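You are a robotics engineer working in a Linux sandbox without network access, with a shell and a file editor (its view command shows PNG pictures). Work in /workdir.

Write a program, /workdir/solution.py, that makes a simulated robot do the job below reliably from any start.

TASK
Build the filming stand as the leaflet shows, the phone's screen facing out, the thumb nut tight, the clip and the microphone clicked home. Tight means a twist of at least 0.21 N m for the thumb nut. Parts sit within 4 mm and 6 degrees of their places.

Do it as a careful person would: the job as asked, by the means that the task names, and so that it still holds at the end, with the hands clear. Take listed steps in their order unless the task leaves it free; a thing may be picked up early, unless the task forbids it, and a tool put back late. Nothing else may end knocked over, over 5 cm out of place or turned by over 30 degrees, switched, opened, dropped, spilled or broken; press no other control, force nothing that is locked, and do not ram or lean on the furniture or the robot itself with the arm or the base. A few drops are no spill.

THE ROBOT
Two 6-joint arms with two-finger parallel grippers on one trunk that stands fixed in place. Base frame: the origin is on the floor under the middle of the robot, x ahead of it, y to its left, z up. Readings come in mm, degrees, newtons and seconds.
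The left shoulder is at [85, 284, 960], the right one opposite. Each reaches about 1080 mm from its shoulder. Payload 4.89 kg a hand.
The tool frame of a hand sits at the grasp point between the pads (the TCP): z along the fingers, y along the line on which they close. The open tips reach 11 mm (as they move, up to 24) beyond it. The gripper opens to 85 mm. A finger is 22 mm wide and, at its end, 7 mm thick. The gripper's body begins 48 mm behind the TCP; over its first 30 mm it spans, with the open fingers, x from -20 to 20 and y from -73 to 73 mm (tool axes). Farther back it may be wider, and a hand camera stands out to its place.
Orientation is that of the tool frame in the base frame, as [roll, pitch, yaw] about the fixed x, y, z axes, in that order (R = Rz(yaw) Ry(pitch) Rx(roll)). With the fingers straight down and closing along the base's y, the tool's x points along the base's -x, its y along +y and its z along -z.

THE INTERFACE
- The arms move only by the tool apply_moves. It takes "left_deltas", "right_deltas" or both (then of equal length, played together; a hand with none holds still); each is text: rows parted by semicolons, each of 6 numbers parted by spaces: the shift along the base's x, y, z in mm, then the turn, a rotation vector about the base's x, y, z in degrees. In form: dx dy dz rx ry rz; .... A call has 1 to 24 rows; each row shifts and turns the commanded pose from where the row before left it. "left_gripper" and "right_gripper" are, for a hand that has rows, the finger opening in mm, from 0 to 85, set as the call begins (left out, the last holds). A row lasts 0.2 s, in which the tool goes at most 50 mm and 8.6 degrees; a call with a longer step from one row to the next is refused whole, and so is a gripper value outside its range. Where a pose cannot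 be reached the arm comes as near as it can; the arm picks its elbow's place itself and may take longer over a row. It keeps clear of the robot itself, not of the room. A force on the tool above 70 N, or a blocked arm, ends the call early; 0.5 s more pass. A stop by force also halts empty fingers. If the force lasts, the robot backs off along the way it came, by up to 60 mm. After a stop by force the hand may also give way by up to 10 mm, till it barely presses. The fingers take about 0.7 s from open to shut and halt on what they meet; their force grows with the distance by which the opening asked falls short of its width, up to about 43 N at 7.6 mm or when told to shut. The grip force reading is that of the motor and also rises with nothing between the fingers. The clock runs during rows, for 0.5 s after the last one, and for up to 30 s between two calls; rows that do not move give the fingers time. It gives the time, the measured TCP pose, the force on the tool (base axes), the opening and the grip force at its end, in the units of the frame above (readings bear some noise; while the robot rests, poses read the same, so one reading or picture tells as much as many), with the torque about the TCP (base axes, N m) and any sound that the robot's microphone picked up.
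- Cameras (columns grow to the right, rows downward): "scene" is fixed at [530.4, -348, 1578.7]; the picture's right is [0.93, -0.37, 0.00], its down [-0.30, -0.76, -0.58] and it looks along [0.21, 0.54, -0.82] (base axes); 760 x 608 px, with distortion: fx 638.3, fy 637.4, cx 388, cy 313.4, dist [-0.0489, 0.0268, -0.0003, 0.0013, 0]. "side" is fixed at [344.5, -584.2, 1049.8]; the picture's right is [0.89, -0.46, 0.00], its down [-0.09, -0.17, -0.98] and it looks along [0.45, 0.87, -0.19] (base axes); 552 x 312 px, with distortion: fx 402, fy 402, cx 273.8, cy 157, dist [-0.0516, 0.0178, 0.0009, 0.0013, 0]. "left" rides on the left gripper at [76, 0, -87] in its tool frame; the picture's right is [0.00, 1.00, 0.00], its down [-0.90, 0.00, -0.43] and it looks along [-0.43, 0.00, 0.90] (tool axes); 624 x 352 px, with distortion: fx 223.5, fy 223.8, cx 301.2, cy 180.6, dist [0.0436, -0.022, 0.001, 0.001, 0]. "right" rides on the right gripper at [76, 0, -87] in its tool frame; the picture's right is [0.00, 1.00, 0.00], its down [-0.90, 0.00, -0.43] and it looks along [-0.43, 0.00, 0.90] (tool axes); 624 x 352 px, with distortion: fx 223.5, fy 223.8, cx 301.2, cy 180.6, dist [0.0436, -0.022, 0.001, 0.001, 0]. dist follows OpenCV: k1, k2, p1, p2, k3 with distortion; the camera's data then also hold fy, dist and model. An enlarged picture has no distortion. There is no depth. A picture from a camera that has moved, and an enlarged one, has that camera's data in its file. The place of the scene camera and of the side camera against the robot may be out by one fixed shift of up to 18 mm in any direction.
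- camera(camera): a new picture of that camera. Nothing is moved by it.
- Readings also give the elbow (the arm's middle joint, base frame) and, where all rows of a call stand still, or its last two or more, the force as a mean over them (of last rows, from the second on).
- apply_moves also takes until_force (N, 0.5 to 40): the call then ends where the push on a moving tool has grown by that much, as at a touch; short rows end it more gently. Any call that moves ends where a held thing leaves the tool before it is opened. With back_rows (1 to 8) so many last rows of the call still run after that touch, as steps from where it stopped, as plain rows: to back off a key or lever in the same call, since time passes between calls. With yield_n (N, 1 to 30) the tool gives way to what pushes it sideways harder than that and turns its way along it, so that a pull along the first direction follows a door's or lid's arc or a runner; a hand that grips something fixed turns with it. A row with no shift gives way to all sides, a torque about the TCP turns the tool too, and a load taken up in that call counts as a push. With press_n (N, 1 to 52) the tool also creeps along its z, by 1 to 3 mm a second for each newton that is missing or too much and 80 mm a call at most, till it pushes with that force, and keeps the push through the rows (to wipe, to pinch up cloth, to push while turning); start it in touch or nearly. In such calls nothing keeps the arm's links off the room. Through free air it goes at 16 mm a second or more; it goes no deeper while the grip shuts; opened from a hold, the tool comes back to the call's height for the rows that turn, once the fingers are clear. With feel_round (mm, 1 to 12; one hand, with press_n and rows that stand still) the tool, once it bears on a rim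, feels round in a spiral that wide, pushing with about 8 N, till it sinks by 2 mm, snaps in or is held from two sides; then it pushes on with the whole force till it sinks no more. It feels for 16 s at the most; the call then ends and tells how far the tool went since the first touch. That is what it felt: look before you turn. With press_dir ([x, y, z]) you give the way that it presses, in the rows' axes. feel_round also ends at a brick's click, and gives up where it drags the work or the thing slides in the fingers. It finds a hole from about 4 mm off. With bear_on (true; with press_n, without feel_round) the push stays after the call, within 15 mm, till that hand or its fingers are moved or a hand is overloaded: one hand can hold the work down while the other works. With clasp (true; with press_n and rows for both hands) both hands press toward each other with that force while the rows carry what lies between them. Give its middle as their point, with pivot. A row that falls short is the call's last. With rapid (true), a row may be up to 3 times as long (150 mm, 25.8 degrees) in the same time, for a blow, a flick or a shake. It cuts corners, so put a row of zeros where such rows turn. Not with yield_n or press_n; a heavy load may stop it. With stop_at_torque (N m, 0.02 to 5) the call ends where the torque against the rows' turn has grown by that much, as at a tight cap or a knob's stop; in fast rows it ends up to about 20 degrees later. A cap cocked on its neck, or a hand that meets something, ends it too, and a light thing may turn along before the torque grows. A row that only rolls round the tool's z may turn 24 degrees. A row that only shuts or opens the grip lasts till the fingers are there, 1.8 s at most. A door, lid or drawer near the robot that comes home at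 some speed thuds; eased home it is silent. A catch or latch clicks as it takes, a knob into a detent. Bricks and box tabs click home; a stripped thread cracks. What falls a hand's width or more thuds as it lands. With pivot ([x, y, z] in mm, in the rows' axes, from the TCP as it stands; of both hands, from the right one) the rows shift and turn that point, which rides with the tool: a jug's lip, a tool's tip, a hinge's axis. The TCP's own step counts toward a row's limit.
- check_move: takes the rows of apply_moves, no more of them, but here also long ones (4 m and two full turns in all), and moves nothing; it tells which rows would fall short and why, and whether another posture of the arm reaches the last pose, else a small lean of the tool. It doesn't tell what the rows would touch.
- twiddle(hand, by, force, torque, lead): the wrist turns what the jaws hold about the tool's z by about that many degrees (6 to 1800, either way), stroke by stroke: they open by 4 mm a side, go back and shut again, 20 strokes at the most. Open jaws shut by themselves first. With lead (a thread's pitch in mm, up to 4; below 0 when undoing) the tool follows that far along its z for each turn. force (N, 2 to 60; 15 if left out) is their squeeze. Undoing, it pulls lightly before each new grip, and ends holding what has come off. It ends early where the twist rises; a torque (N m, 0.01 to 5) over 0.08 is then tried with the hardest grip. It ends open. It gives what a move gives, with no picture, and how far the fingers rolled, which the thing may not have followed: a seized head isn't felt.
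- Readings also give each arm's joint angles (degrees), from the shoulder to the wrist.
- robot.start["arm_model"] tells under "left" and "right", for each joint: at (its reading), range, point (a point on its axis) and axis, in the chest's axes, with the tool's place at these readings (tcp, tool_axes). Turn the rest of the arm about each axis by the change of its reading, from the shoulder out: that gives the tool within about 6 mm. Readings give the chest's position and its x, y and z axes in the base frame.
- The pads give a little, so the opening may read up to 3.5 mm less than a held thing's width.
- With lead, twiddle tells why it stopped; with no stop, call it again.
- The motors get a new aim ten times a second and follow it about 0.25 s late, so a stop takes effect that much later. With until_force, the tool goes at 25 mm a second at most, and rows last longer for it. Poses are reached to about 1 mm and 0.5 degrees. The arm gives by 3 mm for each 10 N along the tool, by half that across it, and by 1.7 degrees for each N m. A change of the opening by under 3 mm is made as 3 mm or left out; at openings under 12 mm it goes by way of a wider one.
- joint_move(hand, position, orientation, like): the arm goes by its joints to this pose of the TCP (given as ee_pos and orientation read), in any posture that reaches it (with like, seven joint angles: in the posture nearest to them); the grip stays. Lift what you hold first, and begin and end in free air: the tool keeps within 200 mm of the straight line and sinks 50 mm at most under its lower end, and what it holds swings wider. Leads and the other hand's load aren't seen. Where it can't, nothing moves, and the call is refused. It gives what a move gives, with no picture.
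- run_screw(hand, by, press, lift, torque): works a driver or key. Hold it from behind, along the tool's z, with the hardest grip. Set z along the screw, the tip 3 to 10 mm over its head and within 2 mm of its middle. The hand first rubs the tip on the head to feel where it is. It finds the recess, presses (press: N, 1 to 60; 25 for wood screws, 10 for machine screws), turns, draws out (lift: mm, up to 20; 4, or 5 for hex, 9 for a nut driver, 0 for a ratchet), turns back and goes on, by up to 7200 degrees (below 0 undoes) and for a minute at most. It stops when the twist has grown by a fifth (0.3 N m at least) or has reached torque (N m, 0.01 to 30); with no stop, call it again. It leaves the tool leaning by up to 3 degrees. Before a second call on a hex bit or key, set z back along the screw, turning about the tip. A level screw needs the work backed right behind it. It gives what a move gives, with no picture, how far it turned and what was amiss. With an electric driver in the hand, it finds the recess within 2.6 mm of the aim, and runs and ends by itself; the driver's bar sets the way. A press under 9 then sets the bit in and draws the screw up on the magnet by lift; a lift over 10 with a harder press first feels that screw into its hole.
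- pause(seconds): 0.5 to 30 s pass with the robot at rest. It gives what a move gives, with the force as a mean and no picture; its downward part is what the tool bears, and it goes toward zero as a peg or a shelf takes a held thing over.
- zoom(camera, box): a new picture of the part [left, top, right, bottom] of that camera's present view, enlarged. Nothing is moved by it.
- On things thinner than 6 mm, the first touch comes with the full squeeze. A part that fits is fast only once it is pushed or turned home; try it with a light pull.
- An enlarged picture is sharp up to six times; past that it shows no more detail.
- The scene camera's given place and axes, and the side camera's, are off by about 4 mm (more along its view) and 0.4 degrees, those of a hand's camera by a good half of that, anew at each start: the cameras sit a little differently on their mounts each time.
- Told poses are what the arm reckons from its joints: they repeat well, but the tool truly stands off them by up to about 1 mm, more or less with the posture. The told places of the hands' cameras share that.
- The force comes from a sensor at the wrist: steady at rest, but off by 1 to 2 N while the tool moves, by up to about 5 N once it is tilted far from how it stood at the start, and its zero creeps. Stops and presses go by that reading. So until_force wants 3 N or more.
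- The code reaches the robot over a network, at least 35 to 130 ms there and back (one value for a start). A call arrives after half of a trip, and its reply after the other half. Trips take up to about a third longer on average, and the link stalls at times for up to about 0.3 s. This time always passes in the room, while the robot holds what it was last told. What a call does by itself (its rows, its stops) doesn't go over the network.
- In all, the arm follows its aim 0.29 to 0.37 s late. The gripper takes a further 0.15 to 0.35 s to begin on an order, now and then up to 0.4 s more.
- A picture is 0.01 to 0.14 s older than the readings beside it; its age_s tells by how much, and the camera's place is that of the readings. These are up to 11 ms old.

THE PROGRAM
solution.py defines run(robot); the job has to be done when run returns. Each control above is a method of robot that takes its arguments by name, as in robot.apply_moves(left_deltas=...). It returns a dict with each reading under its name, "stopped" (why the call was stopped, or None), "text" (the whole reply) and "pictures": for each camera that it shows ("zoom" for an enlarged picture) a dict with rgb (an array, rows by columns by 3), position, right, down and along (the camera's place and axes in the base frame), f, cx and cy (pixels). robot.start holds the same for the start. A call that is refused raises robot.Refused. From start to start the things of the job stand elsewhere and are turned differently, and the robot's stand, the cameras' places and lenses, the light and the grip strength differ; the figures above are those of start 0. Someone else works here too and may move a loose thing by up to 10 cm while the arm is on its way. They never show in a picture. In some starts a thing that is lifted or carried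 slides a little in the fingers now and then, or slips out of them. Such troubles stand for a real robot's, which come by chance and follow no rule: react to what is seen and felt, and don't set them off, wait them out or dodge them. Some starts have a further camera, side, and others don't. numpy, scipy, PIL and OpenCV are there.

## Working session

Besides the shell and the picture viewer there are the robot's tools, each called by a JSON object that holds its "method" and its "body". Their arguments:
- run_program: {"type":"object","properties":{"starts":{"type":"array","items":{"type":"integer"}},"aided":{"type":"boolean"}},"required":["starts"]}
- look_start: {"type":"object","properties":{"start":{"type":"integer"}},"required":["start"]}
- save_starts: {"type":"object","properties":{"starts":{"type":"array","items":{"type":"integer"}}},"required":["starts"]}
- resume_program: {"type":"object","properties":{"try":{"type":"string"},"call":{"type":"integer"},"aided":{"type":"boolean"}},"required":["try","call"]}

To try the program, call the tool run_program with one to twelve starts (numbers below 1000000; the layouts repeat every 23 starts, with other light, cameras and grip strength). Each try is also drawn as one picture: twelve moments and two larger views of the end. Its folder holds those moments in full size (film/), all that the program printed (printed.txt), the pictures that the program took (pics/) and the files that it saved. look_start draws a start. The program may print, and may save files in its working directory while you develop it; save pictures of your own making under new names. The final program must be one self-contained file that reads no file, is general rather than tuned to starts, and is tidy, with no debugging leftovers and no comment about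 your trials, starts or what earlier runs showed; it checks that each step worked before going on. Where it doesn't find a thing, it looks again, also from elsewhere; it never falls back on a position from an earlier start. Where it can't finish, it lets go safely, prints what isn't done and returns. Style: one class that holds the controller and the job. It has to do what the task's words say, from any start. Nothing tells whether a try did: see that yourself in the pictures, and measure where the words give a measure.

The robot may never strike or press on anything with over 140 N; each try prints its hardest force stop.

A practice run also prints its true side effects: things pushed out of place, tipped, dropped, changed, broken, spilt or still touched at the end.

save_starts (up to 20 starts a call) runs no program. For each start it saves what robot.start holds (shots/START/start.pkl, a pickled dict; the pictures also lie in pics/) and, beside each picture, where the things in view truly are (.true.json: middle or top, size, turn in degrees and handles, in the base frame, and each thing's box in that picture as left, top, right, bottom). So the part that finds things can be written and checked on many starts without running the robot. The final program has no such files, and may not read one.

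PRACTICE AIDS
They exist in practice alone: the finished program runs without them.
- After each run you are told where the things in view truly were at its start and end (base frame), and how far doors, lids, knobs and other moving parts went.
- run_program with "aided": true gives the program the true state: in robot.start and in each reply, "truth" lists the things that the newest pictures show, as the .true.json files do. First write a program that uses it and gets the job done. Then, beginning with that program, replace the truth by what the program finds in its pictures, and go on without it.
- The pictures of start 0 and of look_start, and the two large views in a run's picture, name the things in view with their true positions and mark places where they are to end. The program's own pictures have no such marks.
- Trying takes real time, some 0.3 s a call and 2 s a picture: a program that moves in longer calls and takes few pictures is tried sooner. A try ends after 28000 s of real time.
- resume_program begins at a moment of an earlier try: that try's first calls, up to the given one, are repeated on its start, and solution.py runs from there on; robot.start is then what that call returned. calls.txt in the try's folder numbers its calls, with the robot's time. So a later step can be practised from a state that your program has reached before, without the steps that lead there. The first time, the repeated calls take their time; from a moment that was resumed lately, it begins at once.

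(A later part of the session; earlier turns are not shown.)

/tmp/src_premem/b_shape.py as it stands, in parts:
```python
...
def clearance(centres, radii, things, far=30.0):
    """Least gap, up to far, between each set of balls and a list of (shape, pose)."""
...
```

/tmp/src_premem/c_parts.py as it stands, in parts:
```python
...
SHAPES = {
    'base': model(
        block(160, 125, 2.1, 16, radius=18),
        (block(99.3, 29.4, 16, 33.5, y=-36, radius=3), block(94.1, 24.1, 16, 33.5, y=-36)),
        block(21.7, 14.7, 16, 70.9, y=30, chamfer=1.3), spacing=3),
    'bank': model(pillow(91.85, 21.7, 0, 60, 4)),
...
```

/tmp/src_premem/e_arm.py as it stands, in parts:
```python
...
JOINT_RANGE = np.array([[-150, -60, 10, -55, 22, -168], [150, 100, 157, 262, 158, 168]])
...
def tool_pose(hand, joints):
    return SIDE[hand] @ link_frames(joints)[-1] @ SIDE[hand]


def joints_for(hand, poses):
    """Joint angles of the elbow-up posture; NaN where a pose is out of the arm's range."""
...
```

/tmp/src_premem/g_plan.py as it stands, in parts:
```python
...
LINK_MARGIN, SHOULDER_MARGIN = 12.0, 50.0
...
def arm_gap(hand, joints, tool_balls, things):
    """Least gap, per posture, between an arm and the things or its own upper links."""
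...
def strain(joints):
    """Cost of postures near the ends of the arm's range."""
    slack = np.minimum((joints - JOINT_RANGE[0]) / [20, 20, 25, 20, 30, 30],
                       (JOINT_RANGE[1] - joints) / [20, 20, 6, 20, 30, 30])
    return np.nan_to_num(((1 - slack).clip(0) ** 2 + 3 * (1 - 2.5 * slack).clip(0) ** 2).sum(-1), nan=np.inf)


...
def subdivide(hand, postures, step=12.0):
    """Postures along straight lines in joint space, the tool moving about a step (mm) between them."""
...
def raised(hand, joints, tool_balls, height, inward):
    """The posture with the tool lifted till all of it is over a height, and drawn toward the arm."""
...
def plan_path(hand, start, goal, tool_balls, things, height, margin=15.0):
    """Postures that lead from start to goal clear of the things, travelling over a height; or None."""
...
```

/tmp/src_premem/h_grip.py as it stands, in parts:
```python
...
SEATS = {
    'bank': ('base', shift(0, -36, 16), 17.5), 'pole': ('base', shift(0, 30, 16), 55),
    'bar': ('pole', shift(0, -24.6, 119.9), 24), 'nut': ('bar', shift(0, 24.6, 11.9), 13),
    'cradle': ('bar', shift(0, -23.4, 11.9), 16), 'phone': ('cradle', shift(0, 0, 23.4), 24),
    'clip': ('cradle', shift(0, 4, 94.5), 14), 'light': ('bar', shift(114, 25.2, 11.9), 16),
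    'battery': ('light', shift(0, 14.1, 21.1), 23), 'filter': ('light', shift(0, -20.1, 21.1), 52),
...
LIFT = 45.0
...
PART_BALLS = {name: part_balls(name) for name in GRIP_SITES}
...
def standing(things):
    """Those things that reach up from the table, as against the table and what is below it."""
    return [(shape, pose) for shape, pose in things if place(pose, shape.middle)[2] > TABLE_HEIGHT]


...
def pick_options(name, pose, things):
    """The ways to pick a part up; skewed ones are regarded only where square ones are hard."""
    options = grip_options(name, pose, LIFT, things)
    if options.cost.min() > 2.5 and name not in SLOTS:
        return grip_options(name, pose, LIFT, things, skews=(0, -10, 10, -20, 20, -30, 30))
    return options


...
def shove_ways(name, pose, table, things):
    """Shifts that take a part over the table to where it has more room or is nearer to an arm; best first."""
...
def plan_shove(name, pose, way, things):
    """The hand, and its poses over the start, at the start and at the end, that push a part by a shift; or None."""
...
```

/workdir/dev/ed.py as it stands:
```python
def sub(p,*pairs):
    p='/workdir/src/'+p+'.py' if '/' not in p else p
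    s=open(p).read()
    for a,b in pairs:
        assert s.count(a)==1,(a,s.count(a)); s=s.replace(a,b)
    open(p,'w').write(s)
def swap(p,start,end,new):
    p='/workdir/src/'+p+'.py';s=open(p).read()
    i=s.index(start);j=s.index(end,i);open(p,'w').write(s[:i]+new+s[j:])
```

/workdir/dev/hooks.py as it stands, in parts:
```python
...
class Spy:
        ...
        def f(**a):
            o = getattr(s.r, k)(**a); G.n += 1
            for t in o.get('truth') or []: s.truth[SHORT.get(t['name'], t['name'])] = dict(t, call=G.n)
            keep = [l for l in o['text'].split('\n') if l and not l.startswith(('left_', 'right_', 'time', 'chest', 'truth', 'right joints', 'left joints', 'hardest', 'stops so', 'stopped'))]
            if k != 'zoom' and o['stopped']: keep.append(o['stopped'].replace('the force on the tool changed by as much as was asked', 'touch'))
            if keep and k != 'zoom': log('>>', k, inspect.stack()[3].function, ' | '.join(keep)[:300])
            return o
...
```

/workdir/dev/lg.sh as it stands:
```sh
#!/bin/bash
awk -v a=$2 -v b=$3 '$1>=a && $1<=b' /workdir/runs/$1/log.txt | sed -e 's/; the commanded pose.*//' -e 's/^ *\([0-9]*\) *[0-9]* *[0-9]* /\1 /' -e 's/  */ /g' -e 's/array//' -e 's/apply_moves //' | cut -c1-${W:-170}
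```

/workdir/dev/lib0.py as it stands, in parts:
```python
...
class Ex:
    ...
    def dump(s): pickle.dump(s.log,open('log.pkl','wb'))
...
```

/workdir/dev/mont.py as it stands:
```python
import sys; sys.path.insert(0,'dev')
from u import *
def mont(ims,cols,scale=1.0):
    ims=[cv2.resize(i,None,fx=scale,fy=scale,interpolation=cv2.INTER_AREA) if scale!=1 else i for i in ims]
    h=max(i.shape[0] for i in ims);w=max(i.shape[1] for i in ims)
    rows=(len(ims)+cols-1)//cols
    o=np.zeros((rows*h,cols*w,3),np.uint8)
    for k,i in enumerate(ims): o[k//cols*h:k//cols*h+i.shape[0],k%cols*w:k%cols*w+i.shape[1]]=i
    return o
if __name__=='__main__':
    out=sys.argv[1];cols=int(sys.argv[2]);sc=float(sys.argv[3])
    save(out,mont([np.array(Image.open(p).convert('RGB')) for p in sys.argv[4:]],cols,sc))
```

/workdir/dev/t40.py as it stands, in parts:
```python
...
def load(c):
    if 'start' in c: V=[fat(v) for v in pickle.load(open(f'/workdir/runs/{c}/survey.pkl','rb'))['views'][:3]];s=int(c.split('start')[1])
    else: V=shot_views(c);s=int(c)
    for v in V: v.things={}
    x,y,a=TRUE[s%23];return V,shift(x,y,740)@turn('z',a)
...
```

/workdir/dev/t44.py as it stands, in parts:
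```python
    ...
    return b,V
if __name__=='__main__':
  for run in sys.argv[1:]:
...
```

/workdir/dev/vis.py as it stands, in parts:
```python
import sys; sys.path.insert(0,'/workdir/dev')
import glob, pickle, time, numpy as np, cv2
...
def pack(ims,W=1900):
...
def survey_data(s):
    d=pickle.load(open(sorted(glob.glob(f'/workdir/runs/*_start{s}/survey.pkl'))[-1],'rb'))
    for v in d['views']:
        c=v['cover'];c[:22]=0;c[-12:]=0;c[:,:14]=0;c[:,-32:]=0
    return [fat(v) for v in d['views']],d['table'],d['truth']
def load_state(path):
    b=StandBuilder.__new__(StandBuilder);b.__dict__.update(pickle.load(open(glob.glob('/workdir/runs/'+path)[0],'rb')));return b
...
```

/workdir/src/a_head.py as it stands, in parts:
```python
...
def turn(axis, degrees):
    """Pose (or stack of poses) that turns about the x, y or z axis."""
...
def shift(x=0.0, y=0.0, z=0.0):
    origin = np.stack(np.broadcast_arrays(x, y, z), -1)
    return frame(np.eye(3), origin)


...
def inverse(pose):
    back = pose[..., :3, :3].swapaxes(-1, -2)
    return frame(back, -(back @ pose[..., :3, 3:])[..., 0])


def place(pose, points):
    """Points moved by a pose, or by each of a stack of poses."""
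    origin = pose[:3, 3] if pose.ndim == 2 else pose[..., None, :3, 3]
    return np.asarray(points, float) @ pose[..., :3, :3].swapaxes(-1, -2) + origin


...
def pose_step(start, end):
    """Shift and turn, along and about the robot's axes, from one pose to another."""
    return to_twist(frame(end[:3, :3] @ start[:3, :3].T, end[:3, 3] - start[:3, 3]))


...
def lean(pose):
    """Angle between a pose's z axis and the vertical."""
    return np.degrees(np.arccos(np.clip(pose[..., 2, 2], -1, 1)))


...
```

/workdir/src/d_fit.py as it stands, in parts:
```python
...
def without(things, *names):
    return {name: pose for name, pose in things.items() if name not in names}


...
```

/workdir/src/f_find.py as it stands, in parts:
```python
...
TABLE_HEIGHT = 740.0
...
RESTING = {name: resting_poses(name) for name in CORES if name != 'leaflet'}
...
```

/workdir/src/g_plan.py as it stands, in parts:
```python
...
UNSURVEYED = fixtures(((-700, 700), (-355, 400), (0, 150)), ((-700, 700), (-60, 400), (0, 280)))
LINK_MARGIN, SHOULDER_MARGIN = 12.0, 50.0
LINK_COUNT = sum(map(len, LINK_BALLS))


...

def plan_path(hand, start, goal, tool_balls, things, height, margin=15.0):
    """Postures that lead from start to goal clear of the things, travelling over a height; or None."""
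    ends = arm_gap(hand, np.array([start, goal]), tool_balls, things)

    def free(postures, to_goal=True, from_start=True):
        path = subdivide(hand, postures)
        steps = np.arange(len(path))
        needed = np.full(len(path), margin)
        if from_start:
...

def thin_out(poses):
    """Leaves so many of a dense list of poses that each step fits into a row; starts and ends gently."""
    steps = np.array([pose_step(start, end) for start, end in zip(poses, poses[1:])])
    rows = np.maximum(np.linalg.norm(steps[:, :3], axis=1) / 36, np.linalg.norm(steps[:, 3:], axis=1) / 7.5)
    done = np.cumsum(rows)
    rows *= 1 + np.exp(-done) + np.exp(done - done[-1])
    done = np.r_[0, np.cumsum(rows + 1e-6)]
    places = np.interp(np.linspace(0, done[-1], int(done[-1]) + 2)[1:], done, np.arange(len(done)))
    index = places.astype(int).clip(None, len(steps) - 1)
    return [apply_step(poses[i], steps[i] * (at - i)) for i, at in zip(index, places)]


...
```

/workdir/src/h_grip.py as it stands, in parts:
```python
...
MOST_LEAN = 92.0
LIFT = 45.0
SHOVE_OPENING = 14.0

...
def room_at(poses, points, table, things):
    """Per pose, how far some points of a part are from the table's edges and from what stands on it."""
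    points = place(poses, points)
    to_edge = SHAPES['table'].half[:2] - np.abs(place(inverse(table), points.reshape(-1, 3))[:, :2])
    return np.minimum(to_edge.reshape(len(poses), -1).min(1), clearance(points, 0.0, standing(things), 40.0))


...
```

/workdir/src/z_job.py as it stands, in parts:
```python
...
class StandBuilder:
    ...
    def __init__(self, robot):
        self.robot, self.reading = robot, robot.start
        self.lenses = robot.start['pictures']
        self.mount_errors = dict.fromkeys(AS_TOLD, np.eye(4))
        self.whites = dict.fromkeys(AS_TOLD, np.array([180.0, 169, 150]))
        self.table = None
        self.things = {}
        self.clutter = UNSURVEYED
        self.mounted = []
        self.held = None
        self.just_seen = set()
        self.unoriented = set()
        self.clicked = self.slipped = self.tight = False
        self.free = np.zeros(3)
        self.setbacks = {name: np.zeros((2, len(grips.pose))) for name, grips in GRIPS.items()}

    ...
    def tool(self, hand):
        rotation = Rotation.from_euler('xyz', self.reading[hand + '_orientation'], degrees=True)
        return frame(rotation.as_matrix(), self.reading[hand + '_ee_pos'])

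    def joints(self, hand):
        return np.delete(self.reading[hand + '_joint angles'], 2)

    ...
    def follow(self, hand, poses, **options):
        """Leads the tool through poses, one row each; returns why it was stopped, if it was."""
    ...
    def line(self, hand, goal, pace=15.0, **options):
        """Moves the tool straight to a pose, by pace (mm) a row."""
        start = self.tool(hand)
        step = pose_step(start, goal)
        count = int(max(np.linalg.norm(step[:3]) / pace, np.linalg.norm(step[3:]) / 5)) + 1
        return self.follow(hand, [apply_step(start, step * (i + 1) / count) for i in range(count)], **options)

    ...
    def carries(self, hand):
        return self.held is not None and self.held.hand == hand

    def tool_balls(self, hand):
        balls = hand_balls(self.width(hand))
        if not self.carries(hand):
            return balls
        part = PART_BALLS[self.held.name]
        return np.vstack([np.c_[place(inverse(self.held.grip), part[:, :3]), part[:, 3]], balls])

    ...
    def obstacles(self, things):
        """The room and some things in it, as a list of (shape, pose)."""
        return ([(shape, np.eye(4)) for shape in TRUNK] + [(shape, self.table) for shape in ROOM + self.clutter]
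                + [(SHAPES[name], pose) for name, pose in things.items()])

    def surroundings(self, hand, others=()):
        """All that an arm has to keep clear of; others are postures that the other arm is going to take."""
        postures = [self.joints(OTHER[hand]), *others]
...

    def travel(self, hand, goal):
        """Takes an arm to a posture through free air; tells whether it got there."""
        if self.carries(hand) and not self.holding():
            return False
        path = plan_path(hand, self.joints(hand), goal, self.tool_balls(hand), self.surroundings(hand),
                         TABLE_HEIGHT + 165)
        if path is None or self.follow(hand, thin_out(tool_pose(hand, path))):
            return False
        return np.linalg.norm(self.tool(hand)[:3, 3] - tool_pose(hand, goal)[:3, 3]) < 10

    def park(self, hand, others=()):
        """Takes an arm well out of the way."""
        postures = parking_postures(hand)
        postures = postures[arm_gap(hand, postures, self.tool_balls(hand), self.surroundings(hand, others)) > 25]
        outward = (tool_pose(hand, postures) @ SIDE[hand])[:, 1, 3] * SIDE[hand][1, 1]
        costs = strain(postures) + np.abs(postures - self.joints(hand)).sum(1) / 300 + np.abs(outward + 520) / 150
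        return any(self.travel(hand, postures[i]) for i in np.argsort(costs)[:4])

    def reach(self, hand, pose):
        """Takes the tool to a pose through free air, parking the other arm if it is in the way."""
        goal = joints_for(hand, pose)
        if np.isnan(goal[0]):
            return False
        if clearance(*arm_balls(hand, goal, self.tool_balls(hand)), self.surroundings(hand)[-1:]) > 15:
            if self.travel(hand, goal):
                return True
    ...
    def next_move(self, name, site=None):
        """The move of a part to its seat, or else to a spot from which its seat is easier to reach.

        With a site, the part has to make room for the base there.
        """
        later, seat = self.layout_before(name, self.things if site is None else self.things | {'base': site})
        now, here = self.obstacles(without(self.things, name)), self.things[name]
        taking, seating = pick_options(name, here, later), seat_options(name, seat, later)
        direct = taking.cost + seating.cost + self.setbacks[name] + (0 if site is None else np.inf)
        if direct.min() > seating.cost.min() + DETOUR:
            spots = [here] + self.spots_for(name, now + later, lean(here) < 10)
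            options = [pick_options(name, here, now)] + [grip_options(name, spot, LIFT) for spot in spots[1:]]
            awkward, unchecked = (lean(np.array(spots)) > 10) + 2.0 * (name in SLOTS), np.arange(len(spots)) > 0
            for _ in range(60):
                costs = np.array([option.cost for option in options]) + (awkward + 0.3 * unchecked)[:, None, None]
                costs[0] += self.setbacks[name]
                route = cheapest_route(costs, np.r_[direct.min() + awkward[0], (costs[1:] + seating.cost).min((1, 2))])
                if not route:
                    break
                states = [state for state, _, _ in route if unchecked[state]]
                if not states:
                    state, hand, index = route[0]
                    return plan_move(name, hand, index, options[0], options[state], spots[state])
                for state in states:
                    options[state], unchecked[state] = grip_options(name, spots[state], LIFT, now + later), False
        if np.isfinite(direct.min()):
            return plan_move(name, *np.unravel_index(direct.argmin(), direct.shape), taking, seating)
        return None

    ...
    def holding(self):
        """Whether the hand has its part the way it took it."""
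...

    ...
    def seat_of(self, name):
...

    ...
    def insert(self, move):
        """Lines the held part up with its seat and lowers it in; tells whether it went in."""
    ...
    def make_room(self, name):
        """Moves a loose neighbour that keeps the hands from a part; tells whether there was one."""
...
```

```bash
cd /workdir; grep ">>" runs/025_start32/log.txt | sed -e 's/; the commanded pose.*//' -e 's/  */ /g' | cut -c1-260 | head -14; cat dev/t34.py; grep -h ">>" runs/02[3-5]*/log.txt | grep -v "025_start32" | sed -e 's/.*>> //' -e 's/[0-9.]\+/N/g' | cut -c1-150 | sort | uniq -c | sort -rn | head -20
```

```text
 13 23 0 >> apply_moves follow the left forearm leant on something, up to 76 N | stopped in row 9 (left hand): the arm was blocked (forearm on something outside)
 14 25 7 >> apply_moves follow the left forearm leant on something, up to 72 N | stopped in row 5 (left hand): the arm was blocked (forearm on something outside)
 15 27 8 >> apply_moves follow the left forearm leant on something, up to 70 N | stopped in row 2 (left hand): the arm was blocked (forearm on something outside)
 16 28 10 >> apply_moves follow the left forearm leant on something, up to 34 N | stopped in row 3 (left hand): the arm was blocked (forearm on something outside)
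 17 30 11 >> apply_moves follow the left forearm leant on something, up to 65 N | stopped in row 3 (left hand): the arm was blocked (forearm on something outside)
 18 31 13 >> apply_moves follow the left forearm leant on something, up to 49 N | stopped in row 3 (left hand): the arm was blocked (forearm on something outside)
 19 33 14 >> apply_moves follow the left forearm leant on something, up to 75 N | stopped in row 3 (left hand): the arm was blocked (forearm on something outside)
 20 34 16 >> apply_moves follow the left forearm leant on something, up to 73 N | stopped in row 4 (left hand): the arm was blocked (forearm on something outside)
 21 41 17 >> apply_moves follow the left forearm leant on something, up to 36 N
 26 51 23 >> apply_moves follow the left forearm leant on something, up to 25 N
 27 54 30 >> apply_moves follow the left forearm leant on something, up to 25 N
 32 392 33 >> apply_moves follow the left forearm leant on something, up to 76 N | stopped in row 2 (left hand): the arm was blocked (forearm on something outside)
 33 394 65 >> apply_moves follow the left forearm leant on something, up to 65 N | stopped in row 3 (left hand): the arm was blocked (forearm on something outside)
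 34 395 67 >> apply_moves follow the left forearm leant on something, up to 24 N | stopped in row 3 (left hand): the arm was blocked
# offline planning from w2_<layout>.pkl
from vis import *
for s in map(int,sys.argv[1:]):
    b=StandBuilder.__new__(StandBuilder);b.__dict__.update(pickle.load(open(f'w2_{s}.pkl','rb')));b.mounted=[]
    b.setbacks={name: np.zeros((2, len(grips.pose))) for name, grips in GRIPS.items()}
    t=time.time();o=[]
    tk=lambda:{name: pick_options(name, b.things[name], b.obstacles(without(b.things, name))).cost for name in SEATS}
    o.append('%.1f'%b.site_cost(b.things,tk()))
    c=b.choose_site()
    if c:
        for n in c[1]: m=b.next_move(n,c[0]);b.things[n]=m.spot;o.append('clear '+n)
        m=b.base_move(c[0],b.things)[0];o.append('BASE %s %s %.0f'%(m.hand,(m.spot-b.things['base'])[:2,3].round(),(heading(m.spot)-heading(b.things['base'])+180)%360-180));b.things['base']=m.spot
        o.append('%.1f'%b.site_cost(b.things,tk()))
    o.append('%.0fs'%(time.time()-t))
    def do(n,early):
        for k in range(4):
            m=b.next_move(n)
            if m is None: o.append(n+' NONE');break
            if m.spot is None:
                j=joints_for(m.hand,shift(z=SEATS[n][2]+20)@b.seat_of(n)@m.leave)
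                if not early: o.append('%s %s%d/%d e%d'%(n[:4],m.hand[0],180-lean(b.things[n]@m.take)+.5,180-lean(b.seat_of(n)@m.leave)+.5,np.nan_to_num(j[2])))
                break
            o.append('[%s %s %d>%s%d]'%(n,m.hand[0],180-lean(b.things[n]@m.take)+.5,m.spot[:2,3].round().astype(int),lean(m.spot)));b.things[n]=m.spot
    for n in SEATS:
        if n=='bar':
            for p in list(SEATS)[3:]:
                if p not in SLOTS: do(p,True)
        do(n,False);b.things[n]=b.seat_of(n);b.mounted.append(n)
    print(s,'%.0fs'%(time.time()-t),'; '.join(o),flush=True)
    220 apply_moves follow stopped in row N (left hand): touch; the commanded pose now lies on the row's line, as far along as the tool got
     83 apply_moves follow stopped in row N (right hand): touch; the commanded pose now lies on the row's line, as far along as the tool got
     44 twiddle outer fingers rolled: N | strokes: N
     41 apply_moves nudge heard: snap
     25 apply_moves follow the left forearm leant on something, up to N N | stopped in row N (left hand): the arm was blocked (forearm on something outside); 
     22 twiddle outer fingers rolled: N | strokes: N | the twist at the wrist rose to the torque asked for
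     11 apply_moves follow stopped in row N (left hand): the held thing left the tool; the commanded pose is now the measured one
      8 apply_moves follow the left forearm leant on something, up to N N
      4 apply_moves follow left hand out of reach, approached as far as the arm can: row N (row N: joint N at its end (N is at the shoulder); short by N mm an
      3 apply_moves grip stopped in row N (left hand): the held thing left the tool; the commanded pose is now the measured one
      3 apply_moves follow the left forearm leant on something, up to N N | stopped in row N (left hand): the arm was blocked; the commanded pose is now the m
      1 apply_moves nudge left hand out of reach, approached as far as the arm can: row N (row N: joint N at its end (N is at the shoulder); short by N mm and
      1 apply_moves grip stopped in row N (right hand): the held thing left the tool; the commanded pose is now the measured one
      1 apply_moves follow stopped in row N (right hand): the held thing left the tool; the commanded pose is now the measured one
      1 apply_moves follow heard: thud, thud, thud | stopped in row N (left hand): the held thing left the tool; the commanded pose is now the measured one
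      1 apply_moves follow heard: thud, thud | stopped in row N (left hand): the held thing left the tool; the commanded pose is now the measured one
```

```bash
cd /workdir; cp -r src /tmp/src_ctx9; cat > /tmp/e3.py <<'EOF'
import sys; sys.path.insert(0,'/workdir/dev')
from ed import *
swap('g_plan','def plan_path(','def thin_out(','''def plan_route(hand, start, goal, tool_balls, things, height, margin=15.0):
    """A few postures that lead from start to goal clear of the things, travelling over a height; or None."""
    ends = arm_gap(hand, np.array([start, goal]), tool_balls, things)

    def free(postures, to_goal=True, from_start=True):
        path = subdivide(hand, postures)
        steps = np.arange(len(path))
        needed = np.full(len(path), margin)
        if from_start:
            needed = np.minimum(needed, ends[0] - 1 + 0.5 * steps)
        if to_goal:
            needed = np.minimum(needed, ends[1] - 1 + 0.5 * steps[::-1])
        return (arm_gap(hand, path, tool_balls, things) >= needed).all()

    distance = np.linalg.norm(np.diff(tool_pose(hand, np.array([start, goal]))[:, :3, 3], axis=0))
    if distance < 120 and free([start, goal]):
        return [start, goal]
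    lifts = list(product((0, 70, 140, 230), (0, 100, 220)))
    leaving = [raised(hand, start, tool_balls, height + more, inward) for more, inward in lifts]
    coming = [raised(hand, goal, tool_balls, height + more, inward) for more, inward in lifts]
    for first, last in zip(leaving, coming):
        if free([start, first, last, goal]):
            return [start, first, last, goal]
    leaving = [via for via in leaving if free([start, via], to_goal=False)] + [start]
    coming = [via for via in coming if free([via, goal], from_start=False)] + [goal]
    chance = np.random.default_rng(0)
    for attempt in range(250):
        first, last = leaving[chance.integers(len(leaving))], coming[chance.integers(len(coming))]
        middle = first + chance.random(6) * (last - first) + chance.normal(0, attempt / 10, 6)
        route = [start, first, middle.clip(JOINT_RANGE[0] + 1, JOINT_RANGE[1] - 1), last, goal]
        if arm_gap(hand, route[2], tool_balls, things) >= margin and free(route):
            return route
    return None


def drop_risk(points, table, things):
    """Per set of a part's points, how badly a fall from there may end: off the table, or on or behind some things."""
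    height = (points[..., 2].min(1) - TABLE_HEIGHT).clip(0)
    below = points.mean(1) * [1, 1, 0] + [0, 0, TABLE_HEIGHT + 10]
    inside = (SHAPES['table'].half[:2] - np.abs(place(inverse(table), below)[:, :2])).min(1).clip(-30)
    room, scatter = clearance(below[:, None], 0.0, things, 200.0).clip(0), 25 + 0.4 * height
    return 0.5 + 10 * np.exp(-inside / scatter) + height / 150 * (1 + 2 * np.exp(-room / scatter))


def safer_route(hand, route, tool_balls, things, risk, margin=25.0):
    """A route bent, by trial and error, to where some risk (a function of the tool's poses) adds up to the least."""
    ends = np.array([route[0], route[-1]])
    end_gaps, end_places = arm_gap(hand, ends, tool_balls, things), tool_pose(hand, ends)[:, :3, 3]

    def rate(postures, limit=np.inf):
        path = subdivide(hand, postures)
        tools = tool_pose(hand, path)
        steps = np.linalg.norm(np.diff(tools[:, :3, 3], axis=0), axis=1) + 2 * np.linalg.norm(np.diff(path, axis=0), axis=1)
        costs = risk(tools) + strain(path)
        cost = steps @ (costs[1:] + costs[:-1]) / 2
        if cost > limit:
            return cost, np.inf
        needed = (end_gaps + 0.15 * np.linalg.norm(tools[:, None, :3, 3] - end_places, axis=-1)).min(1).clip(None, margin)
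        lack = (needed - 1 - arm_gap(hand, path, tool_balls, things)).clip(0)
        return cost + 20 * lack.sum(), lack.max()

    route = np.insert(route, range(1, len(route)), np.add(route[1:], route[:-1]) / 2, axis=0)
    chance = np.random.default_rng(0)
    for size in np.geomspace(1, 0.15, 40 * len(route)):
        first = chance.integers(1, len(route) - 1)
        piece = route[first - 1:first + chance.integers(2, 4)]
        cost, lack = rate(piece)
        for _ in range(6):
            straight = np.linspace(piece[0], piece[-1], len(piece))[1:-1]
            tools = tool_pose(hand, piece[1:-1] + size * chance.normal(0, 0.4) * (piece[-1] - piece[0]))
            tools[:, :3, 3] = tool_pose(hand, piece[1:-1] + size * chance.random() * (straight - piece[1:-1]))[:, :3, 3]
            trial = np.vstack([piece[0], joints_for(hand, shift(*size * chance.normal(0, 50, 3)) @ tools), piece[-1]])
            if np.isfinite(trial).all():
                new_cost, new_lack = rate(trial, cost)
                if new_cost < cost and new_lack <= lack:
                    piece[:], cost, lack = trial, new_cost, new_lack
    return route


''')
sub('g_plan',('''def thin_out(poses):
    """Leaves so many of a dense list of poses that each step fits into a row; starts and ends gently."""''',
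'''def thin_out(poses, pace):
    """Leaves so many of a dense list of poses that the tool goes by pace (mm) a row; starts and ends gently."""'''),
("axis=1) / 36,","axis=1) / pace,"))
swap('z_job','    def travel(','    def park(','''    def travel(self, hand, goal):
        """Takes an arm to a posture through free air; tells whether it got there."""
        if self.bumps > 2 or (self.carries(hand) and not self.holding()):
            return False
        balls, things = self.tool_balls(hand), self.surroundings(hand)
        route = plan_route(hand, self.joints(hand), goal, balls, things, TABLE_HEIGHT + 165)
        if route is None:
            return False
        if self.carries(hand):
            route = safer_route(hand, route, balls, things, self.carrying_risk)
        poses = [self.tool(hand), *thin_out(tool_pose(hand, subdivide(hand, route)), 26 if self.carries(hand) else 36)]
        stopped = self.follow(hand, poses[1:])
        if stopped and ('blocked' in stopped or 'force' in stopped):
            self.bumps += 1
            reached = np.argmin([np.linalg.norm(pose_step(pose, self.tool(hand)) * [1, 1, 1, 5, 5, 5]) for pose in poses])
            self.line(hand, poses[max(reached - 1, 0)])
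            self.follow(hand, poses[:reached][::-1][:5])
        return not stopped and np.linalg.norm(self.tool(hand)[:3, 3] - poses[-1][:3, 3]) < 10

    def carrying_risk(self, tools):
        points = place(tools @ inverse(self.held.grip), PART_BALLS[self.held.name][:12, :3])
        bulky = {name: self.things[name] for name in ('base', 'rest', 'leaflet') if name in self.things}
        return drop_risk(points, self.table, standing(self.obstacles(bulky)))

''')
sub('z_job',("        self.free = np.zeros(3)\n","        self.bumps = 0\n        self.free = np.zeros(3)\n"))
EOF
python /tmp/e3.py; cd dev; cat > t48.py <<'EOF'
# carrying routes, offline, from the states of runs
from vis import *
import matplotlib; matplotlib.use('Agg'); import matplotlib.pyplot as plt
def setup(path):
    b=load_state(path);name=path.split('_')[-2];m=b.next_move(name)
    if m is None: return None
    h=m.hand;tgt=b.seat_of(name)@shift(z=SEATS[name][2]+40) if m.spot is None else shift(z=LIFT)@m.spot
    s=joints_for(h,shift(z=LIFT)@b.things[name]@m.take);g=joints_for(h,tgt@m.leave)
    if np.isnan(g[0]): return None
    del b.things[name];b.held=SimpleNamespace(name=name,hand=h,grip=m.leave,width=m.width);b.width=lambda hand:m.width
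    return b,h,s,g
if __name__=='__main__':
  P=[p[14:] for a in sys.argv[1:] for p in sorted(glob.glob('/workdir/runs/'+a))]
  fig,A=plt.subplots((len(P)+2)//3,6,figsize=(19,2.6*((len(P)+2)//3)));A=A.reshape(-1,2)
  for p,ax in zip(P,A):
    r=setup(p)
    if not r: continue
    b,h,s,g=r;balls=b.tool_balls(h);things=b.obstacles(b.things);t=time.time()
    r0=plan_route(h,s,g,balls,things,TABLE_HEIGHT+165);t1=time.time();r1=safer_route(h,r0,balls,things,b.carrying_risk);t2=time.time();o=[]
    for r,c in (r0,'r'),(r1,'g'):
        path=subdivide(h,r);T=np.array(thin_out(tool_pose(h,path),26));X=place(inverse(b.table)@T@inverse(b.held.grip),PART_BALLS[b.held.name][:,:3])
        ax[0].plot(*X.mean(1).T[:2],c+'.-',ms=3);ax[1].plot(X[...,2].min(1),c);k=b.carrying_risk(T);gap=arm_gap(h,path,balls,things)
        o.append('rows %d risk %.0f mean %.1f gap %.0f/%.0f'%(len(T),k.sum(),k.mean(),gap.min(),min(gap[0],gap[-1])))
    for n,q in b.things.items():
        if n not in b.mounted: H=place(inverse(b.table)@q,SHAPES[n].corners)[:,:2];H=H[ConvexHull(H).vertices];ax[0].fill(*H.T,color='0.7')
    ax[0].set_xlim(-670,350);ax[0].set_ylim(-380,200);ax[0].axhline(-355,color='k');ax[0].set_title(p[4:],fontsize=8);ax[1].set_ylim(0,450)
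    print(p,'%.1fs %.1fs'%(t1-t,t2-t1),' | '.join(o),flush=True)
  plt.tight_layout();plt.savefig('o.png',dpi=85)
EOF
python -c "import matplotlib" ; OMP_NUM_THREADS=1 python t48.py '025_start35/state_*' '025_start40/state_light*' '025_start37/state_[lcb]*'
```

```text
Traceback (most recent call last):
  File "<string>", line 1, in <module>
    import matplotlib
ModuleNotFoundError: No module named 'matplotlib'
Traceback (most recent call last):
  File "/workdir/dev/t48.py", line 3, in <module>
    import matplotlib; matplotlib.use('Agg'); import matplotlib.pyplot as plt
    ^^^^^^^^^^^^^^^^^
ModuleNotFoundError: No module named 'matplotlib'
```

```bash
cd /workdir/dev; cat > t48.py <<'EOF'
# carrying routes, offline, from the states of runs
from vis import *
def setup(path):
    b=load_state(path);name=path.split('_')[-2];m=b.next_move(name)
    if m is None: return None
    h=m.hand;tgt=b.seat_of(name)@shift(z=SEATS[name][2]+40) if m.spot is None else shift(z=LIFT)@m.spot
    s=joints_for(h,shift(z=LIFT)@b.things[name]@m.take);g=joints_for(h,tgt@m.leave)
    if np.isnan(g[0]): return None
    del b.things[name];b.held=SimpleNamespace(name=name,hand=h,grip=m.leave,width=m.width);b.width=lambda hand:m.width
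    return b,h,s,g
if __name__=='__main__':
  P=[p[14:] for a in sys.argv[1:] for p in sorted(glob.glob('/workdir/runs/'+a))];ims=[]
  for p in P:
    r=setup(p)
    if not r: continue
    b,h,s,g=r;balls=b.tool_balls(h);things=b.obstacles(b.things);t=time.time()
    r0=plan_route(h,s,g,balls,things,TABLE_HEIGHT+165);t1=time.time();r1=safer_route(h,r0,balls,things,b.carrying_risk);t2=time.time();o=[]
    im=np.full((330,330,3),255,np.uint8);px=lambda X:((X*[1,-1]+[680,160])/3).astype(np.int32)
    for n,q in b.things.items():
        H=place(inverse(b.table)@q,SHAPES[n].corners)[:,:2];cv2.fillConvexPoly(im,px(H[ConvexHull(H).vertices]),(190,190,190))
    cv2.line(im,(0,172),(330,172),(0,0,0));cv2.putText(im,p[9:-4],(3,12),0,0.45,(0,0,255))
    for z in range(0,401,100): cv2.line(im,(0,328-z//3),(330,328-z//3),(220,220,220))
    for r,c in (r0,(255,0,0)),(r1,(0,160,0)):
        path=subdivide(h,r);T=np.array(thin_out(tool_pose(h,path),26));X=place(inverse(b.table)@T@inverse(b.held.grip),PART_BALLS[b.held.name][:,:3])
        cv2.polylines(im,[px(X.mean(1)[:,:2])],False,c,1,cv2.LINE_AA);cv2.polylines(im,[np.c_[np.arange(len(X))*6,328-X[...,2].min(1)/3].astype(np.int32)],False,c,1,cv2.LINE_AA)
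        k=b.carrying_risk(T);gap=arm_gap(h,path,balls,things)
        o.append('rows %d risk %.0f mean %.1f gap %.0f/%.0f'%(len(T),k.sum(),k.mean(),gap.min(),min(gap[0],gap[-1])))
    ims.append(im);print(p,'%.1fs %.1fs'%(t1-t,t2-t1),' | '.join(o),flush=True)
  cv2.imwrite('o.png',pack(ims,1700)[...,::-1])
EOF
OMP_NUM_THREADS=1 python t48.py '025_start35/state_*' '025_start40/state_light*' '025_start37/state_[lcb]*'
```

```text
025_start35/state_bank_54.pkl 0.0s 3.1s rows 17 risk 65 mean 3.8 gap 30/30 | rows 9 risk 14 mean 1.5 gap 24/30
025_start35/state_bar_180.pkl 0.0s 3.4s rows 12 risk 46 mean 3.9 gap 16/16 | rows 12 risk 43 mean 3.6 gap 16/16
025_start35/state_clip_340.pkl 0.0s 3.7s rows 15 risk 73 mean 4.9 gap 18/30 | rows 15 risk 71 mean 4.7 gap 24/30
025_start35/state_cradle_278.pkl 0.0s 3.3s rows 22 risk 76 mean 3.4 gap 24/30 | rows 25 risk 52 mean 2.1 gap 24/30
025_start35/state_light_384.pkl 0.1s 5.2s rows 36 risk 274 mean 7.6 gap 19/19 | rows 30 risk 54 mean 1.8 gap 19/19
025_start35/state_nut_212.pkl 0.0s 3.1s rows 15 risk 66 mean 4.4 gap 24/30 | rows 20 risk 56 mean 2.8 gap 24/30
025_start35/state_phone_311.pkl 0.0s 4.3s rows 18 risk 89 mean 5.0 gap -1/-1 | rows 20 risk 64 mean 3.2 gap -1/-1
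025_start35/state_pole_86.pkl 0.0s 3.2s rows 23 risk 81 mean 3.5 gap 30/30 | rows 17 risk 29 mean 1.7 gap 24/30
025_start40/state_light_430.pkl 0.0s 3.7s rows 27 risk 77 mean 2.9 gap 20/20 | rows 23 risk 38 mean 1.7 gap 20/20
025_start37/state_bank_79.pkl 0.0s 4.1s rows 22 risk 98 mean 4.4 gap 30/30 | rows 15 risk 28 mean 1.9 gap 24/30
025_start37/state_bar_305.pkl 0.0s 3.3s rows 19 risk 88 mean 4.7 gap 23/23 | rows 20 risk 55 mean 2.8 gap 23/23
025_start37/state_battery_519.pkl 0.0s 4.3s rows 28 risk 340 mean 12.1 gap 10/10 | rows 16 risk 64 mean 4.0 gap 10/10
025_start37/state_clip_441.pkl 0.0s 4.8s rows 24 risk 287 mean 12.0 gap 11/11 | rows 20 risk 127 mean 6.3 gap 11/11
025_start37/state_cradle_373.pkl 0.0s 4.7s rows 37 risk 190 mean 5.1 gap 19/30 | rows 35 risk 124 mean 3.6 gap 24/30
025_start37/state_light_490.pkl 0.0s 5.4s rows 40 risk 148 mean 3.7 gap 20/20 | rows 45 risk 69 mean 1.5 gap 20/20
```

View /workdir/dev/o.png

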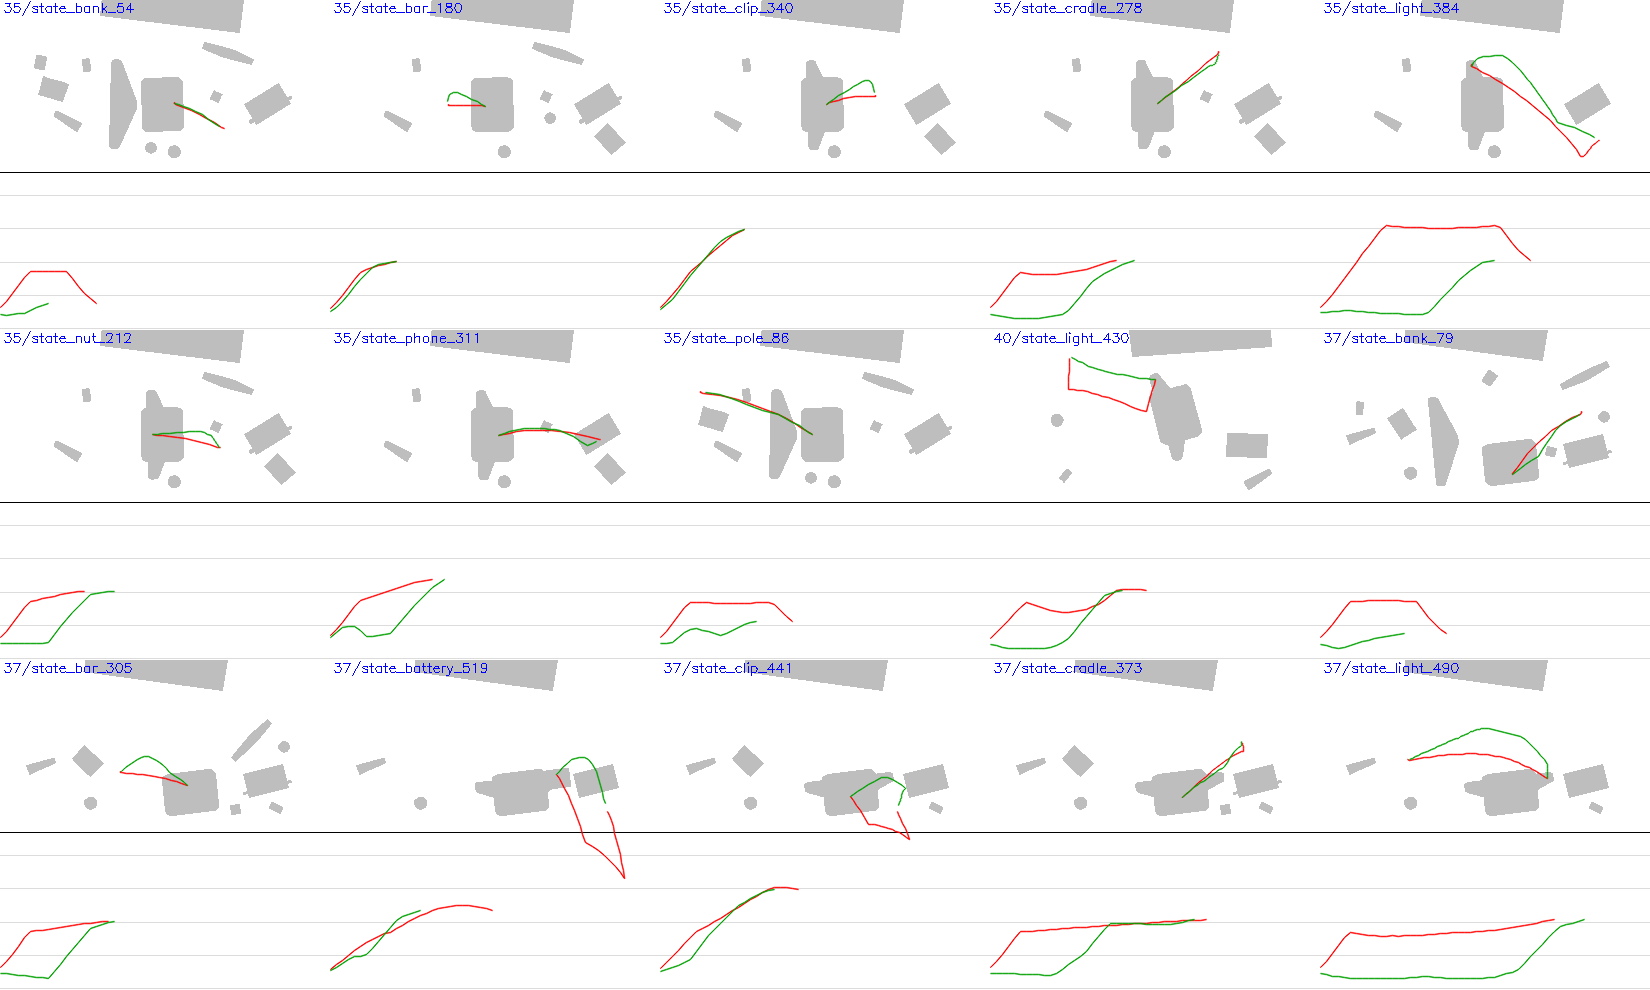

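```bash
cd /workdir; cat > /tmp/e4.py <<'EOF'
import sys; sys.path.insert(0,'/workdir/dev')
from ed import *
swap('g_plan','def drop_risk(','def safer_route(','''def to_edge(points, table):
    """How far points are inside the table's edges."""
    return (SHAPES['table'].half[:2] - np.abs(place(inverse(table), points)[..., :2])).min(-1)


def carrying_risk(points, table, things):
    """Per set of a part's points, how unsafe it is there: it may graze the table, fall off it, or fall among things."""
    height = (points[..., 2].min(1) - TABLE_HEIGHT).clip(0)
    below = points.mean(1) * [1, 1, 0] + [0, 0, TABLE_HEIGHT + 10]
    room, scatter = clearance(below[:, None], 0.0, things, 200.0).clip(0), 25 + 0.4 * height
    return (0.5 + (LIFT - height).clip(0) / 10 + 10 * np.exp(-to_edge(below, table).clip(-30) / scatter)
            + height / 150 * (1 + 2 * np.exp(-room / scatter)))


''')
sub('g_plan',("LINK_MARGIN, SHOULDER_MARGIN = 12.0, 50.0\n","LINK_MARGIN, SHOULDER_MARGIN = 12.0, 50.0\nLIFT = 45.0\n"))
sub('h_grip',("LIFT = 45.0\n",""),
("""    to_edge = SHAPES['table'].half[:2] - np.abs(place(inverse(table), points.reshape(-1, 3))[:, :2])
    return np.minimum(to_edge.reshape(len(poses), -1).min(1), clearance(points, 0.0, standing(things), 40.0))
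""","""    return np.minimum(to_edge(points, table).min(1), clearance(points, 0.0, standing(things), 40.0))
"""))
sub('z_job',("things, self.carrying_risk)","things, self.risk)"),("def carrying_risk(self, tools):\n",'def risk(self, tools):\n        """How unsafe some poses of the tool are for the part that it holds."""\n'),("return drop_risk(","return carrying_risk("),
("""            for _ in range(60):
                costs =""","""            awkward[1:] += 4 * np.exp(-to_edge(np.array(spots)[1:, :3, 3], self.table) / 40)
            for _ in range(60):
                costs ="""))
EOF
python /tmp/e4.py; cd dev; sed -i 's/b.carrying_risk/b.risk/g' t48.py; cat > t49.py <<'EOF'
# sample fallen poses along the carrying routes
from t48 import *
P=[p[14:] for p in sorted(glob.glob('/workdir/runs/02[45]_*/state_*')) if 'start32' not in p];rng=np.random.default_rng(int(sys.argv[1]));rng.shuffle(P);out=[];t0=time.time()
for p in P:
    if time.time()-t0>520: break
    r=setup(p)
    if not r: continue
    b,h,s,g=r;name=b.held.name;balls=b.tool_balls(h);things=b.obstacles(b.things)
    r0=plan_route(h,s,g,balls,things,TABLE_HEIGHT+165)
    if r0 is None: print('no route',p);continue
    T=np.array(thin_out(tool_pose(h,subdivide(h,safer_route(h,r0,balls,things,b.risk))),26));X=place(T@inverse(b.held.grip),PART_BALLS[name][:,:3])
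    for k in range(6):
        i=min(rng.integers(int(len(X)*1.25)),len(X)-1);height=X[i,:,2].min()-740
        for _ in range(200):
            rest=RESTING[name][rng.integers(len(RESTING[name]))];mid=place(rest,SHAPES[name].middle)*[1,1,0]
            pose=shift(*X[i].mean(0)[:2]+rng.normal(0,10+0.25*height,2),740)@turn('z',rng.uniform(0,360))@shift(*-mid)@rest
            pts=place(pose,SHAPES[name].point[::3])
            if clearance(pts[None],0.0,standing(things))[0]>0.5: break
        else: continue
        out.append((p,name,pose,height,to_edge(place(pose,SHAPES[name].middle),b.table)))
pickle.dump(out,open(f'falls{sys.argv[1]}.pkl','wb'));print(len(out),'off table',np.mean([o[4]<0 for o in out]))
EOF
export OMP_NUM_THREADS=1; python t49.py 0 & python t49.py 1; wait
```

```text
766 off table 0.0039164490861618795
774 off table 0.006459948320413436
```

```bash
cd /workdir/dev; cat > t50.py <<'EOF'
# which fallen poses can be picked
from vis import *
from collections import Counter
F=[f for f in pickle.load(open(f'falls{sys.argv[1]}.pkl','rb')) if f[4]>0];t0=time.time();n=Counter();bad=[]
for p,name,pose,h,e in F:
    if time.time()-t0>500: break
    b=load_state(p);things=b.obstacles(without(b.things,name));n[name]+=1
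    if not np.isfinite(pick_options(name,pose,things).cost.min()): bad.append((p,name,pose,h,e))
pickle.dump(bad,open(f'bad{sys.argv[1]}.pkl','wb'));c=Counter(x[1] for x in bad)
print(len(bad),sum(n.values()),{k:'%d/%d'%(c[k],n[k]) for k in n},'%.0fs'%(time.time()-t0))
EOF
export OMP_NUM_THREADS=1; python t50.py 0 & python t50.py 1; wait
```

```text
71 769 {'light': '1/42', 'pole': '0/82', 'battery': '2/42', 'bar': '0/72', 'foam': '2/66', 'clip': '10/71', 'mic': '2/60', 'bank': '8/82', 'nut': '3/48', 'filter': '21/48', 'cradle': '3/78', 'phone': '19/78'} 75s
61 763 {'bank': '5/59', 'pole': '2/78', 'filter': '22/58', 'mic': '4/72', 'battery': '1/60', 'phone': '7/42', 'nut': '4/60', 'light': '6/84', 'cradle': '3/60', 'foam': '3/53', 'clip': '4/72', 'bar': '0/65'} 75s
```

```bash
cd /workdir/dev; cat > t51.py <<'EOF'
# play the recovery plans for fallen poses
from vis import *
def play_out(p,name,pose):
    b=load_state(p);b.things[name]=pose;o=[]
    def carry(m): o.append('[%s%s>%s]'%(m.name,m.hand[0],'seat' if m.spot is None else m.spot[:2,3].round().astype(int)));b.things[m.name]=m.spot;return True
    b.carry=carry
    for k in range(7):
        m=b.next_move(name)
        if m:
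            carry(m)
            if m.spot is None: return True,o
        elif not b.make_room(name):
            pose,things=b.things[name],b.obstacles(without(b.things,name))
            plan=next(filter(None,(plan_shove(name,pose,way,things) for way in shove_ways(name,pose,b.table,things))),None)
            if plan is None: return False,o
            d=(plan[1][2]-plan[1][1])[:2,3];o.append('shove%s'%d.round().astype(int));b.things[name]=shift(*d)@pose
    return False,o
if __name__=='__main__':
  F=pickle.load(open(sys.argv[1],'rb'));t0=time.time();good=0;worse=[];n=0
  for f in F:
    if time.time()-t0>520: break
    p,name,pose,h,e=f;t=time.time();ok,o=play_out(p,name,pose);good+=ok;n+=1
    if not ok: worse.append(f);print(p[4:-4],place(pose,SHAPES[name].middle).round(),'lean %.0f'%lean(pose),' '.join(o),'%.0fs'%(time.time()-t),flush=True)
  print(good,'of',n,len(F));pickle.dump(worse,open('w'+sys.argv[1],'wb'))
EOF
export OMP_NUM_THREADS=1; python t51.py bad0.pkl > /tmp/a0.txt & python t51.py bad1.pkl; wait; cat /tmp/a0.txt
```

```text
start39/state_filter_494 [980.  77. 741.] lean 90  3s
start19/state_mic_434 [930.  87. 782.] lean 180  17s
start36/state_light_377 [1024.   66.  768.] lean 88  5s
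start19/state_phone_265 [997.  37. 744.] lean 90  1s
start19/state_phone_265 [986.  46. 744.] lean 90 shove[-13  48] shove[ 13 -48] shove[-13  48] shove[ 13 -48] shove[-13  48] shove[ 13 -48] shove[-13  48] 8s
start20/state_filter_400 [1068.  191.  741.] lean 90  3s
start28/state_mic_487 [940. 142. 751.] lean 94  6s
start38/state_phone_451 [788. -33. 744.] lean 90  1s
start29/state_bank_34 [833. -51. 770.] lean 180  3s
start29/state_bank_34 [806. -51. 770.] lean 180 shove[50  0] 8s
start37/state_filter_548 [ 860. -130.  741.] lean 90  8s
start37/state_filter_548 [875. -35. 741.] lean 90  10s
start35/state_clip_340 [906. 147. 748.] lean 0  8s
start31/state_light_397 [928.  51. 764.] lean 135  16s
start31/state_light_397 [916.  98. 777.] lean 0  13s
start30/state_foam_417 [ 718. -707.  758.] lean 90  5s
start30/state_foam_417 [ 812. -723.  764.] lean 0  8s
start18/state_foam_559 [930. 112. 764.] lean 180  13s
start28/state_light_379 [956. 137. 778.] lean 90  5s
start20/state_clip_274 [941.  21. 748.] lean 180 shove[35 35] 12s
start38/state_light_526 [965.  48. 764.] lean 135  11s
start22/state_filter_434 [987.  26. 741.] lean 90 shove[13 48] 3s
start22/state_filter_434 [985.  43. 741.] lean 90  2s
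start22/state_filter_434 [1050.   60.  741.] lean 90  1s
start22/state_filter_434 [1060.  154.  741.] lean 90  3s
start38/state_filter_600 [858. -42. 741.] lean 90 shove[50  0] shove[ 13 -48] shove[-13  48] shove[ 13 -48] shove[-13  48] shove[ 13 -48] shove[-13  48] 6s
start31/state_battery_433 [903. 211. 750.] lean 90  8s
start35/state_light_384 [963. 123. 778.] lean 90 shove[-13  48] shove[ 25 -43] shove[-25  43] shove[ 25 -43] shove[-25  43] shove[ 25 -43] shove[-25  43] 31s
start18/state_nut_261 [916.  96. 748.] lean 0  10s
32 of 61 61
start36/state_clip_334 [929.  25. 748.] lean 180 shove[43 25] 14s
start39/state_battery_464 [959.  65. 768.] lean 180 shove[25 43] 11s
start30/state_foam_417 [ 709. -704.  758.] lean 90  5s
start30/state_foam_417 [ 733. -702.  764.] lean 0  7s
start31/state_phone_287 [941. 261. 744.] lean 90 shove[-43  25] shove[-48 -13] [lightl>[813 422]] [clipl>[762 -22]] [lightl>[813 422]] [lightl>[813 422]] [lightl>[813 422]] 11s
start31/state_phone_287 [1019.   97.  744.] lean 90  2s
start31/state_phone_287 [725. -29. 744.] lean 90 shove[48 13] 2s
start31/state_battery_433 [902.  68. 768.] lean 0  10s
start37/state_clip_441 [802. -91. 748.] lean 180 shove[ 48 -13] [batteryr>[ 909 -217]] [batteryr>[ 909 -217]] [batteryr>[ 909 -217]] [batteryr>[ 909 -217]] [batteryr>[ 909 -217]] [batteryr>[ 909 -217]] 58s
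start29/state_cradle_213 [1030. -118.  747.] lean 101  6s
start37/state_filter_548 [ 741. -269.  741.] lean 90  2s
start31/state_filter_471 [895.  -1. 741.] lean 90  11s
start19/state_cradle_231 [1002.  116.  747.] lean 101 shove[  0 -50] 6s
start30/state_phone_213 [ 762. -598.  744.] lean 90  2s
start38/state_clip_484 [920.  29. 753.] lean 90  13s
start29/state_clip_285 [906.  44. 753.] lean 90  11s
start38/state_phone_451 [845. -13. 744.] lean 90  1s
start21/state_nut_213 [996. 102. 748.] lean 0  3s
start39/state_clip_349 [1018.   19.  748.] lean 0  2s
start39/state_clip_349 [990.  80. 753.] lean 90  7s
start19/state_mic_434 [1146.  161.  782.] lean 180  4s
start20/state_phone_245 [754. -99. 744.] lean 90  4s
start20/state_clip_274 [1003.   63.  748.] lean 0  4s
start22/state_clip_325 [1088.  230.  753.] lean 90  3s
start38/state_nut_383 [938. 146. 749.] lean 180  9s
start28/state_light_379 [946. 173. 778.] lean 90  5s
start19/state_phone_265 [1008.   60.  744.] lean 90  1s
start38/state_filter_600 [812.  74. 741.] lean 90  17s
start38/state_bank_57 [750. 125. 770.] lean 180  5s
42 of 71 71
```

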